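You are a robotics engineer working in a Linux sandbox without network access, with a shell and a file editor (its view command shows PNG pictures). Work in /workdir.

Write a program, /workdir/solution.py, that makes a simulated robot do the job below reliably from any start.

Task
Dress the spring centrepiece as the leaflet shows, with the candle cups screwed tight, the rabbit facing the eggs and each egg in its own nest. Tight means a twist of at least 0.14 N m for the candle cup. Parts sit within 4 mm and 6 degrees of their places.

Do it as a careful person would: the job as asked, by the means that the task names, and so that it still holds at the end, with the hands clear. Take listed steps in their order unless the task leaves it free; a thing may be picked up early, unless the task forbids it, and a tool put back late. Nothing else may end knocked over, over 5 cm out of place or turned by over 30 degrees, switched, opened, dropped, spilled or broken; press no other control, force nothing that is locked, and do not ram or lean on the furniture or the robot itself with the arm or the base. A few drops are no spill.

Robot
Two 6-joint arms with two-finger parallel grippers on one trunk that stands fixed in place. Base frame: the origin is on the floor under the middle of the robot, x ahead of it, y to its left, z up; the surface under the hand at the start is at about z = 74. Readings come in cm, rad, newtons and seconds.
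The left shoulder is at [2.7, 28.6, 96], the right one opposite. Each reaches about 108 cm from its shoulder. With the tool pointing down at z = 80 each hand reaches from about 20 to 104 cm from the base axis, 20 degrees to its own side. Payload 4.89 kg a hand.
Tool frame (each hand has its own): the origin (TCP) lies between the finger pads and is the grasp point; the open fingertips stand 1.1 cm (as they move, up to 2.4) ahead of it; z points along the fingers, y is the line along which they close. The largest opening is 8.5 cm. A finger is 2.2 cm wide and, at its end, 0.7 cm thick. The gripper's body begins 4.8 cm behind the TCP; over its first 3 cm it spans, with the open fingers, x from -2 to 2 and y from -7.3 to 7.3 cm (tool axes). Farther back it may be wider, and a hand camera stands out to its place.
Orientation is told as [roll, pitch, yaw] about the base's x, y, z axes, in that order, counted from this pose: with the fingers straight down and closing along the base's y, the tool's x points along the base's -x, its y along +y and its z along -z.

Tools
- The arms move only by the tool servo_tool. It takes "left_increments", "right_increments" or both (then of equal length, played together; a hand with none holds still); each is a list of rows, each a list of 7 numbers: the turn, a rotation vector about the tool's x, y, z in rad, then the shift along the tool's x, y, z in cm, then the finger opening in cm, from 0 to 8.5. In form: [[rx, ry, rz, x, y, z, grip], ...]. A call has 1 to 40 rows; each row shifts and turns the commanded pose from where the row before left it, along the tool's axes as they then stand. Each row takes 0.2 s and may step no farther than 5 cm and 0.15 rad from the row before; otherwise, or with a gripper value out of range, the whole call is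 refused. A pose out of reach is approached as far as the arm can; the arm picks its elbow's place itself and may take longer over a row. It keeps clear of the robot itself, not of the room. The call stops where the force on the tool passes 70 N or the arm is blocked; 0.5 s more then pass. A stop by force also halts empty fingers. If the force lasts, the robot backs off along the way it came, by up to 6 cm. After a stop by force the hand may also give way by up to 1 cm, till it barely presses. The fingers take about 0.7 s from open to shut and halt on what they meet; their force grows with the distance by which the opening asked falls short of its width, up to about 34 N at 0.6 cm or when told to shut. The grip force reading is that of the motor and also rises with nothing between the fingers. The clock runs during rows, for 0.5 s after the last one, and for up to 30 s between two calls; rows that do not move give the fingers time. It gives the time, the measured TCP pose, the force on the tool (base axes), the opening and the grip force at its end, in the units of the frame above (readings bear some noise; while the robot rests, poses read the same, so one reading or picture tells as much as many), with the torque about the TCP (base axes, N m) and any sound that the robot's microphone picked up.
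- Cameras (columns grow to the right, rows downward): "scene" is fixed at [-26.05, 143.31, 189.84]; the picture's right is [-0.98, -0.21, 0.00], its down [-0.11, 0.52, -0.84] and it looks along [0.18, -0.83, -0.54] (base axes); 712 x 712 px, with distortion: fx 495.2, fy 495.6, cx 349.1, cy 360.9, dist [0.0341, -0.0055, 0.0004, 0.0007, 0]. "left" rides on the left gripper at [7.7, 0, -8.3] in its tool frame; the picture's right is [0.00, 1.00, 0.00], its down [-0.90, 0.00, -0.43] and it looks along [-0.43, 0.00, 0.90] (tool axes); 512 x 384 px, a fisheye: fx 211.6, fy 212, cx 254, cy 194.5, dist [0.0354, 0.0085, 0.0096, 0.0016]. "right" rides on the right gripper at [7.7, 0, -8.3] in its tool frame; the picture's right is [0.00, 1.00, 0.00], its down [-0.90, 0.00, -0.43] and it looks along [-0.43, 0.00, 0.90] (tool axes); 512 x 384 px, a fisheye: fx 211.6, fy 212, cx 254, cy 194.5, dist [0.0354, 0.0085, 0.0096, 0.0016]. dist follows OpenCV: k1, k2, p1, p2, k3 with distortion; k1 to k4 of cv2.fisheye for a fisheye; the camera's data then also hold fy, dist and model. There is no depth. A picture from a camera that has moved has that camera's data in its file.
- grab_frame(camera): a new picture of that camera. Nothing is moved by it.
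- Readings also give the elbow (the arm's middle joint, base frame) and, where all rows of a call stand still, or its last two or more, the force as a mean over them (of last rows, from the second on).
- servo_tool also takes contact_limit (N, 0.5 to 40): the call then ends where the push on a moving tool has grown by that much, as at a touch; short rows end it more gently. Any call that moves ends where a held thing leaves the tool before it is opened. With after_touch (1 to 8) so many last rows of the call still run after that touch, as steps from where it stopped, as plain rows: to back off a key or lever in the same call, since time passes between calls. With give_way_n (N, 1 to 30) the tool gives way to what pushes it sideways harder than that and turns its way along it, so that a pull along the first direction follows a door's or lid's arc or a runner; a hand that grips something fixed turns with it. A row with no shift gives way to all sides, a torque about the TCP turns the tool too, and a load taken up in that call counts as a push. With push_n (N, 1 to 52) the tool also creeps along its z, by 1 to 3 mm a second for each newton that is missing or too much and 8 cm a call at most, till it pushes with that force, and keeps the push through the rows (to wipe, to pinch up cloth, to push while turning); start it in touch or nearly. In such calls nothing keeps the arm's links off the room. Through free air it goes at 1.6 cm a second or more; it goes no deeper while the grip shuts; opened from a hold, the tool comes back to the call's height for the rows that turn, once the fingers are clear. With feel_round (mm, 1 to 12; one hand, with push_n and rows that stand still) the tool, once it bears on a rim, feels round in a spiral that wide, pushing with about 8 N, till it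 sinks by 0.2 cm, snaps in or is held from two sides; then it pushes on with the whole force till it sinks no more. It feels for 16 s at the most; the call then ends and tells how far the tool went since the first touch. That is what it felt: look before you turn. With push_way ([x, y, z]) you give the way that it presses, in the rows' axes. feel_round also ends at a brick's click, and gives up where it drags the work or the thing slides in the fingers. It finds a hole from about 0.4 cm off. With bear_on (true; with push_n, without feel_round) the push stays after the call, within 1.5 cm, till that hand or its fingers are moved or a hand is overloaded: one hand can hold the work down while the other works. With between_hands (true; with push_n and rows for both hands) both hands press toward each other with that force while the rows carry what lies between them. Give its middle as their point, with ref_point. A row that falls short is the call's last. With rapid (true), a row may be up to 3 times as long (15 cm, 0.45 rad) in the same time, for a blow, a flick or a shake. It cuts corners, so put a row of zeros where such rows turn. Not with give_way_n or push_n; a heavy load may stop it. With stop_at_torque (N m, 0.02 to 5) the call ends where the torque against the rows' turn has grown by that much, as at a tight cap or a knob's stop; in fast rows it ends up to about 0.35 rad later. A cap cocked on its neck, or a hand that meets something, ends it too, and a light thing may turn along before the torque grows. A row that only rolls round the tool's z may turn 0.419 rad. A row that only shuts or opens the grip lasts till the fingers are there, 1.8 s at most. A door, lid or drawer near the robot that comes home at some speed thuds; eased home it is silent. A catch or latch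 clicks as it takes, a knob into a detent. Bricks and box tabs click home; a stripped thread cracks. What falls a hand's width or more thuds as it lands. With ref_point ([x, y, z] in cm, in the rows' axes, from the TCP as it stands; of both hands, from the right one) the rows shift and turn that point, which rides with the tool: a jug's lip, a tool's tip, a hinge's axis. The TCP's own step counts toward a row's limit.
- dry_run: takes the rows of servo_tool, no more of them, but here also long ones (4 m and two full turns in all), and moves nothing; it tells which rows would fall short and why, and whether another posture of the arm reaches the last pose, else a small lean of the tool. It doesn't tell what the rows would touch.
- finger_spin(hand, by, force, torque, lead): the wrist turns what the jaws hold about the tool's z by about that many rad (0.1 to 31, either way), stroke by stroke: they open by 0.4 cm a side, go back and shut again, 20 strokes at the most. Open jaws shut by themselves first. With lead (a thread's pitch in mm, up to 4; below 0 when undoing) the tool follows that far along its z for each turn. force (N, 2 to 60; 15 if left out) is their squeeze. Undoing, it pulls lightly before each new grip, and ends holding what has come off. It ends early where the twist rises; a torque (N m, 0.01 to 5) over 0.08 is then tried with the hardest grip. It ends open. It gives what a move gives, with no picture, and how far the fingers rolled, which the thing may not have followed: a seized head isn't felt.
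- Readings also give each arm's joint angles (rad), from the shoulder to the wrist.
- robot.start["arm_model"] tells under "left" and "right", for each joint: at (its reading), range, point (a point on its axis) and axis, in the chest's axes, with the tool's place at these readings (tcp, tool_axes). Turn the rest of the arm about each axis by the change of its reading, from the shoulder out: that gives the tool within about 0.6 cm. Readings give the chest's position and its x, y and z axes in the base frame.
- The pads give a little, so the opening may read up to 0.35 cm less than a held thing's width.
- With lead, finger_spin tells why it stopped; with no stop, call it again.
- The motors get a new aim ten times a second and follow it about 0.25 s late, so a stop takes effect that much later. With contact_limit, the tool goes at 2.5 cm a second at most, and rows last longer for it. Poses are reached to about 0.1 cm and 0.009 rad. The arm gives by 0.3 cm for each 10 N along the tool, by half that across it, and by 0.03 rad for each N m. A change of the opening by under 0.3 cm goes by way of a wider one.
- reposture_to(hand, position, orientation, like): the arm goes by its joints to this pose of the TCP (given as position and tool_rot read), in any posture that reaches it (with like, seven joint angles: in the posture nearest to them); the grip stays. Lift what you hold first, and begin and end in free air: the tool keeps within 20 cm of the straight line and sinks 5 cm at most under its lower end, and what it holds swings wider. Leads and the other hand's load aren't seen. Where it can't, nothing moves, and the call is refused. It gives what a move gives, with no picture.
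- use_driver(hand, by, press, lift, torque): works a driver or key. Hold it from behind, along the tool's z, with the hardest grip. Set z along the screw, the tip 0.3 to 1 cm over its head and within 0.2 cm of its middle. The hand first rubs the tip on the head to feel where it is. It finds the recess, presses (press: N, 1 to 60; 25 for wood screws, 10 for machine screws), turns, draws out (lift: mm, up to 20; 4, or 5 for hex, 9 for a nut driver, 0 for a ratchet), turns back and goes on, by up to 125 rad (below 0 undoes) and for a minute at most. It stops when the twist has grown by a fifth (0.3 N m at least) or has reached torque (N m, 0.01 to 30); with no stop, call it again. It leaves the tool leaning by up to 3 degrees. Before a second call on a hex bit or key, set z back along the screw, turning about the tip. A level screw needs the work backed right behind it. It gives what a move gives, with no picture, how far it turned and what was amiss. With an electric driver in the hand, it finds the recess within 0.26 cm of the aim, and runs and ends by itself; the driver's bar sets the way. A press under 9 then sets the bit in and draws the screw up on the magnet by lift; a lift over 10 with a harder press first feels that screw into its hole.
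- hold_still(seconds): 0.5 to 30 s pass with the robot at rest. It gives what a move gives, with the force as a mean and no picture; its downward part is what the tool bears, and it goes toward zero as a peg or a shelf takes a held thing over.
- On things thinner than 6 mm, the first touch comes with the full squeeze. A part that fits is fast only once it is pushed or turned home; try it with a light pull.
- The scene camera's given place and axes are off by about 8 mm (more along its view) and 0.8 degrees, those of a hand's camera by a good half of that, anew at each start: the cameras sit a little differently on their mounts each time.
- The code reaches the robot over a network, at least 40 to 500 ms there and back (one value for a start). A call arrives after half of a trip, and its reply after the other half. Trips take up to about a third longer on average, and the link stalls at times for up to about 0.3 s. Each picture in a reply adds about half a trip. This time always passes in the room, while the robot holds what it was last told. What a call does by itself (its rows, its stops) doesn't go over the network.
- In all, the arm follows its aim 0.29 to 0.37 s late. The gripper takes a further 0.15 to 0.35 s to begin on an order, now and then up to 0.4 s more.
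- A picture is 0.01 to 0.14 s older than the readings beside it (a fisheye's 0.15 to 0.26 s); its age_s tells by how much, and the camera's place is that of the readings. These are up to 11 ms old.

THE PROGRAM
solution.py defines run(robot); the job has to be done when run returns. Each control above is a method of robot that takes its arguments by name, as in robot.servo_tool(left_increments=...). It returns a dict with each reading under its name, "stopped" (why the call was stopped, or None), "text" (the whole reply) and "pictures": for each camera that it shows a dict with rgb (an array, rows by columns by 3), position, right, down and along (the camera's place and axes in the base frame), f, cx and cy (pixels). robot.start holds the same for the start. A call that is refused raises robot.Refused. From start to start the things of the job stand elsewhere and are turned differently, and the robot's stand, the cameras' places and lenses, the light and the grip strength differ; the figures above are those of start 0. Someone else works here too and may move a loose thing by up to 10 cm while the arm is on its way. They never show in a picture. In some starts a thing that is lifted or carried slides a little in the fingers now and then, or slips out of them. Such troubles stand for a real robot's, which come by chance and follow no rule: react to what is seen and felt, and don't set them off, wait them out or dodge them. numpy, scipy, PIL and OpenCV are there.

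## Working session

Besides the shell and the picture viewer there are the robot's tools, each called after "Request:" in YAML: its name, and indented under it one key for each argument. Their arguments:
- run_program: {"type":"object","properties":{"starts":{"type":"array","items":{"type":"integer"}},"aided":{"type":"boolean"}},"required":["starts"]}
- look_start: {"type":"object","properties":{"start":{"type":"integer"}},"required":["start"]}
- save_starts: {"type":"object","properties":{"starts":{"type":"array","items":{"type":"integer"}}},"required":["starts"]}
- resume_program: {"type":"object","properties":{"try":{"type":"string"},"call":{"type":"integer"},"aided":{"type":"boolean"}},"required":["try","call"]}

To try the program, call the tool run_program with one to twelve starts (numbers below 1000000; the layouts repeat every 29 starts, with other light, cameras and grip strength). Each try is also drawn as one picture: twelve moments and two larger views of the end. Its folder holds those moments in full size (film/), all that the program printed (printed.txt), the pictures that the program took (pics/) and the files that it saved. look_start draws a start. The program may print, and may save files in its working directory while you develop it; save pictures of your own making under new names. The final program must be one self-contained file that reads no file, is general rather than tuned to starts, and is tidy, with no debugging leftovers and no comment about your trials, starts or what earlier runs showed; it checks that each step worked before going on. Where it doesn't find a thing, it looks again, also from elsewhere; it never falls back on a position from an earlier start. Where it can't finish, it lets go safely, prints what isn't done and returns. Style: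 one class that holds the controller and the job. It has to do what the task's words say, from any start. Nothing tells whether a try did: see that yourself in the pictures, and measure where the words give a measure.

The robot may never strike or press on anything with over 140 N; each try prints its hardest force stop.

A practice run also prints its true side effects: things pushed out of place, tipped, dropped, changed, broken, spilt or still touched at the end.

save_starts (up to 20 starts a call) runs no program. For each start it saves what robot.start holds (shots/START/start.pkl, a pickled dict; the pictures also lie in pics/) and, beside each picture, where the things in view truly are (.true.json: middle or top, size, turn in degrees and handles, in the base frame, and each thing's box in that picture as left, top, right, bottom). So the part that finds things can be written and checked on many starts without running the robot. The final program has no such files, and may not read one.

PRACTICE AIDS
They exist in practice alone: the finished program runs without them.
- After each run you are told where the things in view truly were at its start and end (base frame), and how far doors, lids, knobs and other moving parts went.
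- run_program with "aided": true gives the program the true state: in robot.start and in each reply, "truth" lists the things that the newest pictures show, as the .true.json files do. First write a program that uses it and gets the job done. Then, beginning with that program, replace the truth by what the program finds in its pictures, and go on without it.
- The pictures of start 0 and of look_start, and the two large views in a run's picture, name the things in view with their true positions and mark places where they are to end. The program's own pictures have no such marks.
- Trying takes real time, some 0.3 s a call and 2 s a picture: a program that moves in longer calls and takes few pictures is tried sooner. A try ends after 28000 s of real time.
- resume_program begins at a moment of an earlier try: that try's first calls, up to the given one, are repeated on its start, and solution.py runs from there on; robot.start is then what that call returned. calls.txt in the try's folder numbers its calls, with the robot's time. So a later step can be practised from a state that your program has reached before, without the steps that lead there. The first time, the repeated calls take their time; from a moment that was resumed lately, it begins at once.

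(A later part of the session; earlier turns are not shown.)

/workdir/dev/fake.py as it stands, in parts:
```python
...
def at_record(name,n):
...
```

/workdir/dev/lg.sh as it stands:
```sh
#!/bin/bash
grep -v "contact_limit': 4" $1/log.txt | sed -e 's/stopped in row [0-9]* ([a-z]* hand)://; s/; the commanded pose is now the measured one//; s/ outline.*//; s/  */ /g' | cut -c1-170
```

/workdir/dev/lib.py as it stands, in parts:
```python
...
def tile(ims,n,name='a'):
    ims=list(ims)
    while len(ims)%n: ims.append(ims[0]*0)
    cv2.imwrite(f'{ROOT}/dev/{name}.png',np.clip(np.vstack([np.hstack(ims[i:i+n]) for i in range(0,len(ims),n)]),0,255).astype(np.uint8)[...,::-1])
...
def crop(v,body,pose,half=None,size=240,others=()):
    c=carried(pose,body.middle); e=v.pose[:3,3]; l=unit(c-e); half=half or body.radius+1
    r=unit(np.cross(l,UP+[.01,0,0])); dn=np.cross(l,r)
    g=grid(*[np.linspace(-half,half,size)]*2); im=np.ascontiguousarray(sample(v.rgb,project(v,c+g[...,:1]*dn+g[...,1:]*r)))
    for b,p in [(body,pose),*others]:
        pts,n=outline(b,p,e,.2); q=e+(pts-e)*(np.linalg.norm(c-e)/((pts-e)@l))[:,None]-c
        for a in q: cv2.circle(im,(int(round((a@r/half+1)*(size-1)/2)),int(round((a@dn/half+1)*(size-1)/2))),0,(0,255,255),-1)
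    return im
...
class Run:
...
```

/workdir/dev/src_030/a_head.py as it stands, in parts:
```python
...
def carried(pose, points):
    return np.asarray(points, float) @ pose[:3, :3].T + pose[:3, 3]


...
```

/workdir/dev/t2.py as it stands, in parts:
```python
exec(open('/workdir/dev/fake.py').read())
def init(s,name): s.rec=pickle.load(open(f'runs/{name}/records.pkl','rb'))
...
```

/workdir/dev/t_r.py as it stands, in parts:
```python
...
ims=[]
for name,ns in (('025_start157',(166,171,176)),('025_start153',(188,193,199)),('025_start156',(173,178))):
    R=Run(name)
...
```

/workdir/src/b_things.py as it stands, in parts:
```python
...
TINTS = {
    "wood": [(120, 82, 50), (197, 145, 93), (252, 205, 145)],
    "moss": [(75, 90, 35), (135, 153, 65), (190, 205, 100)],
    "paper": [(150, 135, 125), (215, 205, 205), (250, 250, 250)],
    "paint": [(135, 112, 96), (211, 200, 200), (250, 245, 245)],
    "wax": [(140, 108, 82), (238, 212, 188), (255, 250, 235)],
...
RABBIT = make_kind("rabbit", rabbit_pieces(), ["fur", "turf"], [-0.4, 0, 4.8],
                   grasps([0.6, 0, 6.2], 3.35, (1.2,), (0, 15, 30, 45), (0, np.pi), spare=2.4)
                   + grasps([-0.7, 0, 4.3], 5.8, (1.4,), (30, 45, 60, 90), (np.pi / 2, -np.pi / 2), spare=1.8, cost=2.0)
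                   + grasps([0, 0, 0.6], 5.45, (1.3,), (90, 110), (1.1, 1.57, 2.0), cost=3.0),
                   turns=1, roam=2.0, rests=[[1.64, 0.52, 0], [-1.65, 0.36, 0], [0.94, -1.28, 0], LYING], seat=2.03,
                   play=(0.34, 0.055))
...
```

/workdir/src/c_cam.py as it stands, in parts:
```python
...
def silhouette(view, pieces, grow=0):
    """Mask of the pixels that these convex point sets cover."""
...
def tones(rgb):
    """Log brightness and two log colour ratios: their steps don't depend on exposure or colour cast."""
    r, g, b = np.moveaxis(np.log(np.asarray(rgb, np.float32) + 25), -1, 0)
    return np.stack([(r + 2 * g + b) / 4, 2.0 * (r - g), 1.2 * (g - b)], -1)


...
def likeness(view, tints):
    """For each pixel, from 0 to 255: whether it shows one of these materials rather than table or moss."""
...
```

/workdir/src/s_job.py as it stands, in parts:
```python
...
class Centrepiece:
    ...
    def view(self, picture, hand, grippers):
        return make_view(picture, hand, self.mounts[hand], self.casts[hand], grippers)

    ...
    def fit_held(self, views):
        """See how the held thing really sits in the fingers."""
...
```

```bash
cd /workdir && sed -n '/^\[213 /,/^\[240 /p' runs/032_start194/log.txt | cut -c1-200 | head -12; grep -n "^21[6-8]\b\|^ *21[6-8]" runs/032_start194/calls.txt | cut -c1-300; for s in 153 156 157; do echo == $s; sed -n '/PLAN rabbit/,/PLAN carrot/p' runs/025_start$s/log.txt | sed 's/stopped in row . (.* hand)://; s/; the commanded pose is now the measured one//; s/  */ /g' | cut -c1-150 | head -32; done
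```

```text
[213 575]   inspect carrot True 0.75/1.6 [0.   0.05 0.02] [ 0.1  0.9 -0. ]
[213 575] PLAN carrot [ 74.85 -31.05  74.82] lean 0 right  [-2.81 -6.25  1.  ] cost 0.9 tilt 0 0 room 2.0 1.4 cpu 25
[216 582]   near 0.74 [0.01 0.01 0.  ] [0.1 0.  0. ] 
[218 588] TROUBLE fill RuntimeError('the fingers missed the carrot')
[218 588] PLAN carrot [ 80.02 -31.07  74.82] lean 0 right  [-2.81 -6.25  1.  ] cost 0.9 tilt 0 0 room 2.0 1.4 cpu 26
[221 592]   near 0.77 [0.04 0.06 0.  ] [-0.1  0.1 -0. ] 
[224 599]   width 1.8 1.8
[229 607]   held 0.80/0.9 [0.03 0.01 0.  ] [-0.  0. -0.] bed [0.02 0.  ] 
[230 612]   lower True [0.04 0.05 0.04] [0.1, -2.1, -0.4]
[235 617]   inspect carrot True 0.74/1.6 [-0.07 -0.01 -0.02] [ 0.5  1.7 -0. ]
[235 617] PLAN carrot [ 74.86 -31.04  74.82] lean 0 right  [ -2.  -12.2   1. ] cost 1.7 tilt 15 15 room 2.0 1.7 cpu 27
[238 621]   near 0.75 [-0.  0. -0.] [-0.3  0.  -0. ] 
216:216 581.7 s grab_frame
217:217 586.1 s servo_tool
218:218 587.8 s servo_tool
== 153
[176 548] PLAN rabbit [52.79 46.78 73.98] lean 0 left [2.18 0. 2.03] cost 0.8 tilt 0 0 room 2.0 2.0 cpu 17
[179 556] near 0.84 [ 0. -0. -0.] [ 0. -0. -1.] 
[182 565] width 3.37 3.37
[188 579] held 0.56/0.9 [ 0. -0.01 0.14] [-1.5 -0.4 -5.2] bed [0. 0.04] 
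[189 586] lower FAILED [-0.19 -0.08 0.87] [0.8, 0.2, 0.0]
[193 589] held 0.54/1.0 [ 0.09 -0. -0.11] [-0. -0. -0.] bed [-0.01 0.01] 
[195 614] servo_tool left {'push_n': 8, 'feel_round': 3.0} None [-4.2, 4.9, 5.6] 3.28 [66.34 -1.63 83.68] 
[195 614] lower FAILED [ 0.85 -0.01 0.41] [-4.2, 4.9, 5.6]
[199 617] held 0.62/1.1 [-0.33 0.31 -0.36] [-1.8 14.1 18.6] bed [ 0.01 -0.02] 
[204 628] held 0.61/1.0 [ 0.12 -0.21 0.25] [ 0.1 -3.5 -5.5] bed [0.03 0.01] 
[206 648] servo_tool left {'push_n': 8, 'feel_round': 3.5} None [-1.1, 0.0, 5.4] 3.32 [65.9 -1.4 83.55] 
[207 650] servo_tool left {'push_n': 8, 'give_way_n': 2} None [-2.9, -0.6, 6.8] 3.32 [65.88 -1.39 83.54] 
[207 650] lower True [0.64 0.02 0.32] [-2.9, -0.6, 6.8]
[212 656] inspect rabbit FAILED 0.60/1.5 [ 0. -0.02 0.07] [-0.2 0.9 -7.6]
[223 676] inspect rabbit FAILED 0.64/2.3 [ 0.02 -0.03 0.12] [-0.4 -0.3 -8.4]
[223 676] TROUBLE fill RuntimeError("the rabbit doesn't sit right")
[223 676] PLAN rabbit [66.2 -1.3 76.13] lean 0 right [2.18 0. 2.03] cost 1.0 tilt 0 0 room 2.0 2.0 cpu 32
[227 687] near 0.54 [-0.3 0.03 0.44] [ 0.3 -2. -0.9] 
[230 696] width 3.28 3.28
[235 702] held 0.67/1.2 [ 0.16 0.07 -0.32] [-2. 2.5 0.8] bed [-0.02 -0.02] 
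[236 708] lower FAILED [0.02 0.03 0.65] [0.2, 0.6, -1.6]
[240 711] held 0.69/1.2 [ 0.05 -0.01 -0.09] [-0.4 0.3 -2.5] bed [-0.01 0.02] 
[241 716] lower True [-0.09 0.12 0.14] [-0.2, -0.8, 1.0]
[246 722] inspect rabbit True 0.63/1.5 [-0.04 0.08 0.12] [-0.8 0.2 1.2]
[246 722] PLAN carrot [ 54.49 -26.06 74.78] lean 0 right [-2. 12.2 1. ] cost 0.9 tilt 0 0 room 2.0 1.3 cpu 38
== 156
[161 487] PLAN rabbit [55.58 47.23 73.99] lean 0 left [2.18 0. 2.03] cost 0.9 tilt 0 0 room 2.0 2.0 cpu 16
[164 494] near 0.85 [ 0.01 0.05 -0. ] [ 0. -0. -0.6] 
[167 502] width 3.35 3.35
[173 516] held 0.51/1.1 [-0.14 0. 0.02] [-0.6 -2.3 -1.1] bed [-0.03 0.02] 
[174 523] lower FAILED [0.06 0.03 0.54] [1.7, 0.0, 0.2]
[178 526] held 0.51/1.1 [-0.03 -0.03 0.06] [ 1. -2. 2.9] bed [0. 0.] 
[180 550] servo_tool left {'push_n': 8, 'feel_round': 3.0} None [3.4, -0.9, 6.6] 3.31 [73.47 2.47 83.93] 
[180 550] lower FAILED [-0.05 -0.03 0.54] [3.4, -0.9, 6.6]
[184 553] held 0.54/1.1 [ 0. -0.01 0.02] [-0.1 -2.4 1.1] bed [-0.03 -0.01] 
[186 577] servo_tool left {'push_n': 8, 'feel_round': 3.5} it sank and bears again, or is held from two sides [-0.1, -0.7, -0.3] 3.31 [73.74 2.75 83.7
[186 577] lower FAILED [0.31 0.14 0.38] [-0.1, -0.7, -0.3]
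[190 580] held 0.55/1.1 [ 0.01 0.06 -0.1 ] [-0.5 4.4 -2. ] bed [0.03 0.02] 
[191 587] lower True [-0.02 0.03 0.14] [-1.1, 1.7, 0.9]
[196 592] inspect rabbit True 0.60/1.5 [-0.15 -0.13 0.07] [ 1.3 -1.1 -0.2]
[196 592] PLAN carrot [ 64.46 -21.03 74.79] lean 1 right [-2. 12.2 1. ] cost 1.0 tilt 1 0 room 2.0 1.3 cpu 31
== 157
[154 462] PLAN rabbit [53.84 37.27 74.07] lean 0 left [2.18 0. 2.03] cost 0.8 tilt 0 0 room 2.0 2.0 cpu 16
[157 468] near 0.85 [ 0.04 0.01 -0. ] [-0. -0. 0.1] 
[160 476] width 3.31 3.31
[166 488] held 0.56/1.0 [-0.06 0.04 -0.07] [ 0.2 -1.3 -1.9] bed [-0.01 0.02] 
[167 495] lower FAILED [0.03 0.12 0.47] [0.4, 0.0, 1.0]
[171 498] held 0.65/0.9 [0.15 0.15 1.22] [-3.9 4.5 1.3] bed [-0.01 0.01] 
[176 508] held 0.67/0.9 [ 0.09 -0.05 -0.02] [ 0.6 1.6 -1.6] bed [0.02 0. ] 
[178 529] servo_tool left {'push_n': 8, 'feel_round': 3.0} None [0.5, 2.8, 6.8] 3.31 [70.24 -1.28 83.42] 
[178 529] lower FAILED [ 0.26 -0.03 1.13] [0.5, 2.8, 6.8]
[182 532] held 0.65/0.9 [-0.06 -0.05 0.11] [-0. -0. -0.] bed [ 0. -0.01] 
[184 554] servo_tool left {'push_n': 8, 'feel_round': 3.5} None [1.3, -0.5, 6.1] 3.31 [70.09 -1.27 83.33] 
[184 554] lower FAILED [ 0.03 -0.04 1.15] [1.3, -0.5, 6.1]
[188 557] held 0.66/0.9 [ 0.04 -0.01 0.1 ] [-0. -0. -0.] bed [-0.01 0. ] 
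[190 578] servo_tool left {'push_n': 8, 'feel_round': 4.0} None [1.6, -0.5, 6.6] 3.29 [69.85 -1.34 83.36] 
[190 578] lower FAILED [-0.17 0.01 1.28] [1.6, -0.5, 6.6]
[194 581] held 0.62/0.8 [0.09 0.03 0.03] [ 1.1 1. -0.6] bed [-0. -0.02] 
[196 603] servo_tool left {'push_n': 8, 'feel_round': 4.5} None [6.5, 4.0, 7.5] 3.29 [69.83 -1.37 83.22] 
[196 603] lower FAILED [-0.03 0.04 1.2 ] [6.5, 4.0, 7.5]
[197 604] TROUBLE fill RuntimeError("the rabbit didn't go into its place")
[202 616] held 0.87/1.0 [-0.03 -0.04 -1.14] [-0.1 -1.6 8.6] bed [ 0. -0.] 
[207 624] held 0.82/1.0 [-0.02 -0.03 0.03] [-0. -0. -0.] bed [ 0. -0.] 
[208 628] lower True [ 0.18 0.05 -0.07] [0.2, 0.4, 0.1]
[210 632] PLAN rabbit [54.06 37.33 74. ] lean 0 left [2.18 0. 2.03] cost 1.6 tilt 15 15 room 2.0 2.0 cpu 29
[213 636] near 0.83 [-0.16 -0.01 0.07] [-0.1 0.3 -1.1] 
[216 643] width 3.31 3.31
[222 660] held 0.63/1.1 [ 0.12 -0.01 -0.12] [ 0.2 1.9 -1.1] bed [-0. 0.02] 
[223 666] lower True [ 0.02 -0.01 0.03] [-0.1, -0.1, -0.5]
[228 671] inspect rabbit True 0.66/1.4 [-0.04 -0.05 0.02] [ 0.3 0.1 -1.3]
[228 671] PLAN carrot [ 63.53 -24.82 74.87] lean 0 right [-2. 12.2 1. ] cost 1.0 tilt 0 0 room 2.0 1.3 cpu 33
```

```bash
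cd /workdir && cat > /tmp/t8.py <<'EOF'
exec(open('/workdir/dev/fake.py').read())
ims=[]; C=[]
for name in ['025_start153','025_start156','025_start157','032_start190','032_start199','030_start181','025_start152','032_start193']:
    R=Run(name); recs=[r for r in R.rec if r['held']=='rabbit'][:2]
    c=at_record(name,recs[0]['n']); vs=[R.view(r['n']) for r in recs]; f=c.fit_held(vs)
    for v in vs:
        ims.append(crop(v,RABBIT,f.pose,size=190)); w=Record(**vars(v)); w.rgb=np.repeat(likeness(v,RABBIT.tints)[...,None],3,2); ims.append(crop(w,RABBIT,f.pose,size=190))
        m=cv2.erode((silhouette(v,[carried(f.pose,p) for p in RABBIT.pieces[1:]])*v.free).astype(np.uint8),np.ones((5,5)))>0
        C.append(v.tones[m])
C=np.vstack(C); print(tones(TINTS['fur']))
for lo in np.arange(3.6,4.9,.15):
    k=(C[:,0]>lo)&(C[:,0]<lo+.15)
    if k.sum()>20:
        t=np.median(C[k],0); g=t[0]-(t[1]/2-t[2]/1.2)/4; print('%.2f'%lo,k.sum(),t,np.exp([g+t[1]/2,g,g-t[2]/1.2])-25)
tile(ims,8)
EOF
python /tmp/t8.py
```

```text
[[4.15 0.65 0.35]
 [4.55 0.73 0.46]
 [4.89 0.66 0.38]]
3.60 70 [3.69 0.44 0.18] [23.97 14.26  8.73]
3.75 309 [3.86 0.52 0.29] [36.43 22.47 12.21]
3.90 1419 [3.99 0.51 0.29] [44.66 29.11 17.53]
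4.05 2816 [4.13 0.48 0.27] [53.86 37.1  24.52]
4.20 4379 [4.28 0.54 0.35] [69.9  47.36 29.08]
4.35 5023 [4.43 0.62 0.44] [91.61 60.38 34.1 ]
4.50 7342 [4.58 0.62 0.44] [110.43  74.16  43.73]
4.65 8652 [4.73 0.6  0.41] [128.97  88.96  56.09]
4.80 6708 [4.86 0.56 0.36] [146.06 104.45  71.02]
```

View /workdir/dev/a.png

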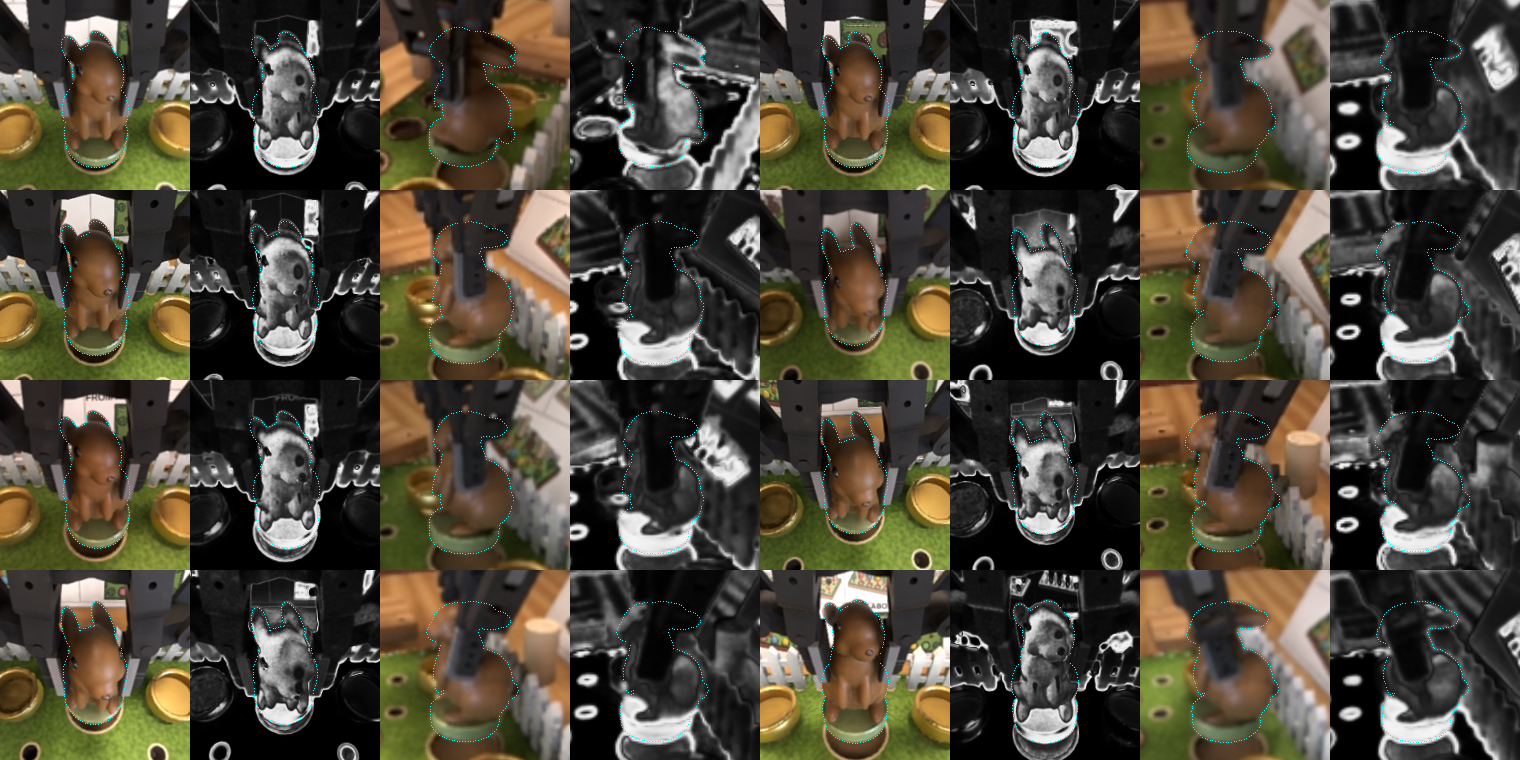

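```bash
cd /workdir && ls && cat dev/mk.sh && wc -l src/*.py solution.py && ls runs | tail -15
```

```text
__pycache__
dev
pics
runs
shots
solution.py
src
start0
#!/bin/bash
cd /workdir
if [ "$1" = final ]; then cat src/*.py > solution.py; else cat src/*.py dev/hooks.py $1 > solution.py; fi
python -m py_compile solution.py && wc -l solution.py
   120 src/a_head.py
    26 src/b_shapes.py
   149 src/b_things.py
   182 src/c_cam.py
   158 src/d_fit.py
   187 src/e_find.py
    57 src/f_arm.py
   201 src/g_room.py
   761 src/s_job.py
  1966 solution.py
  3807 total
031_start13
031_start173
031_start176
032_start173
032_start176
032_start190
032_start191
032_start192
032_start193
032_start194
032_start195
032_start196
032_start197
032_start198
032_start199
```

```bash
cd /workdir && dev/mk.sh
```

```text
1966 solution.py
```

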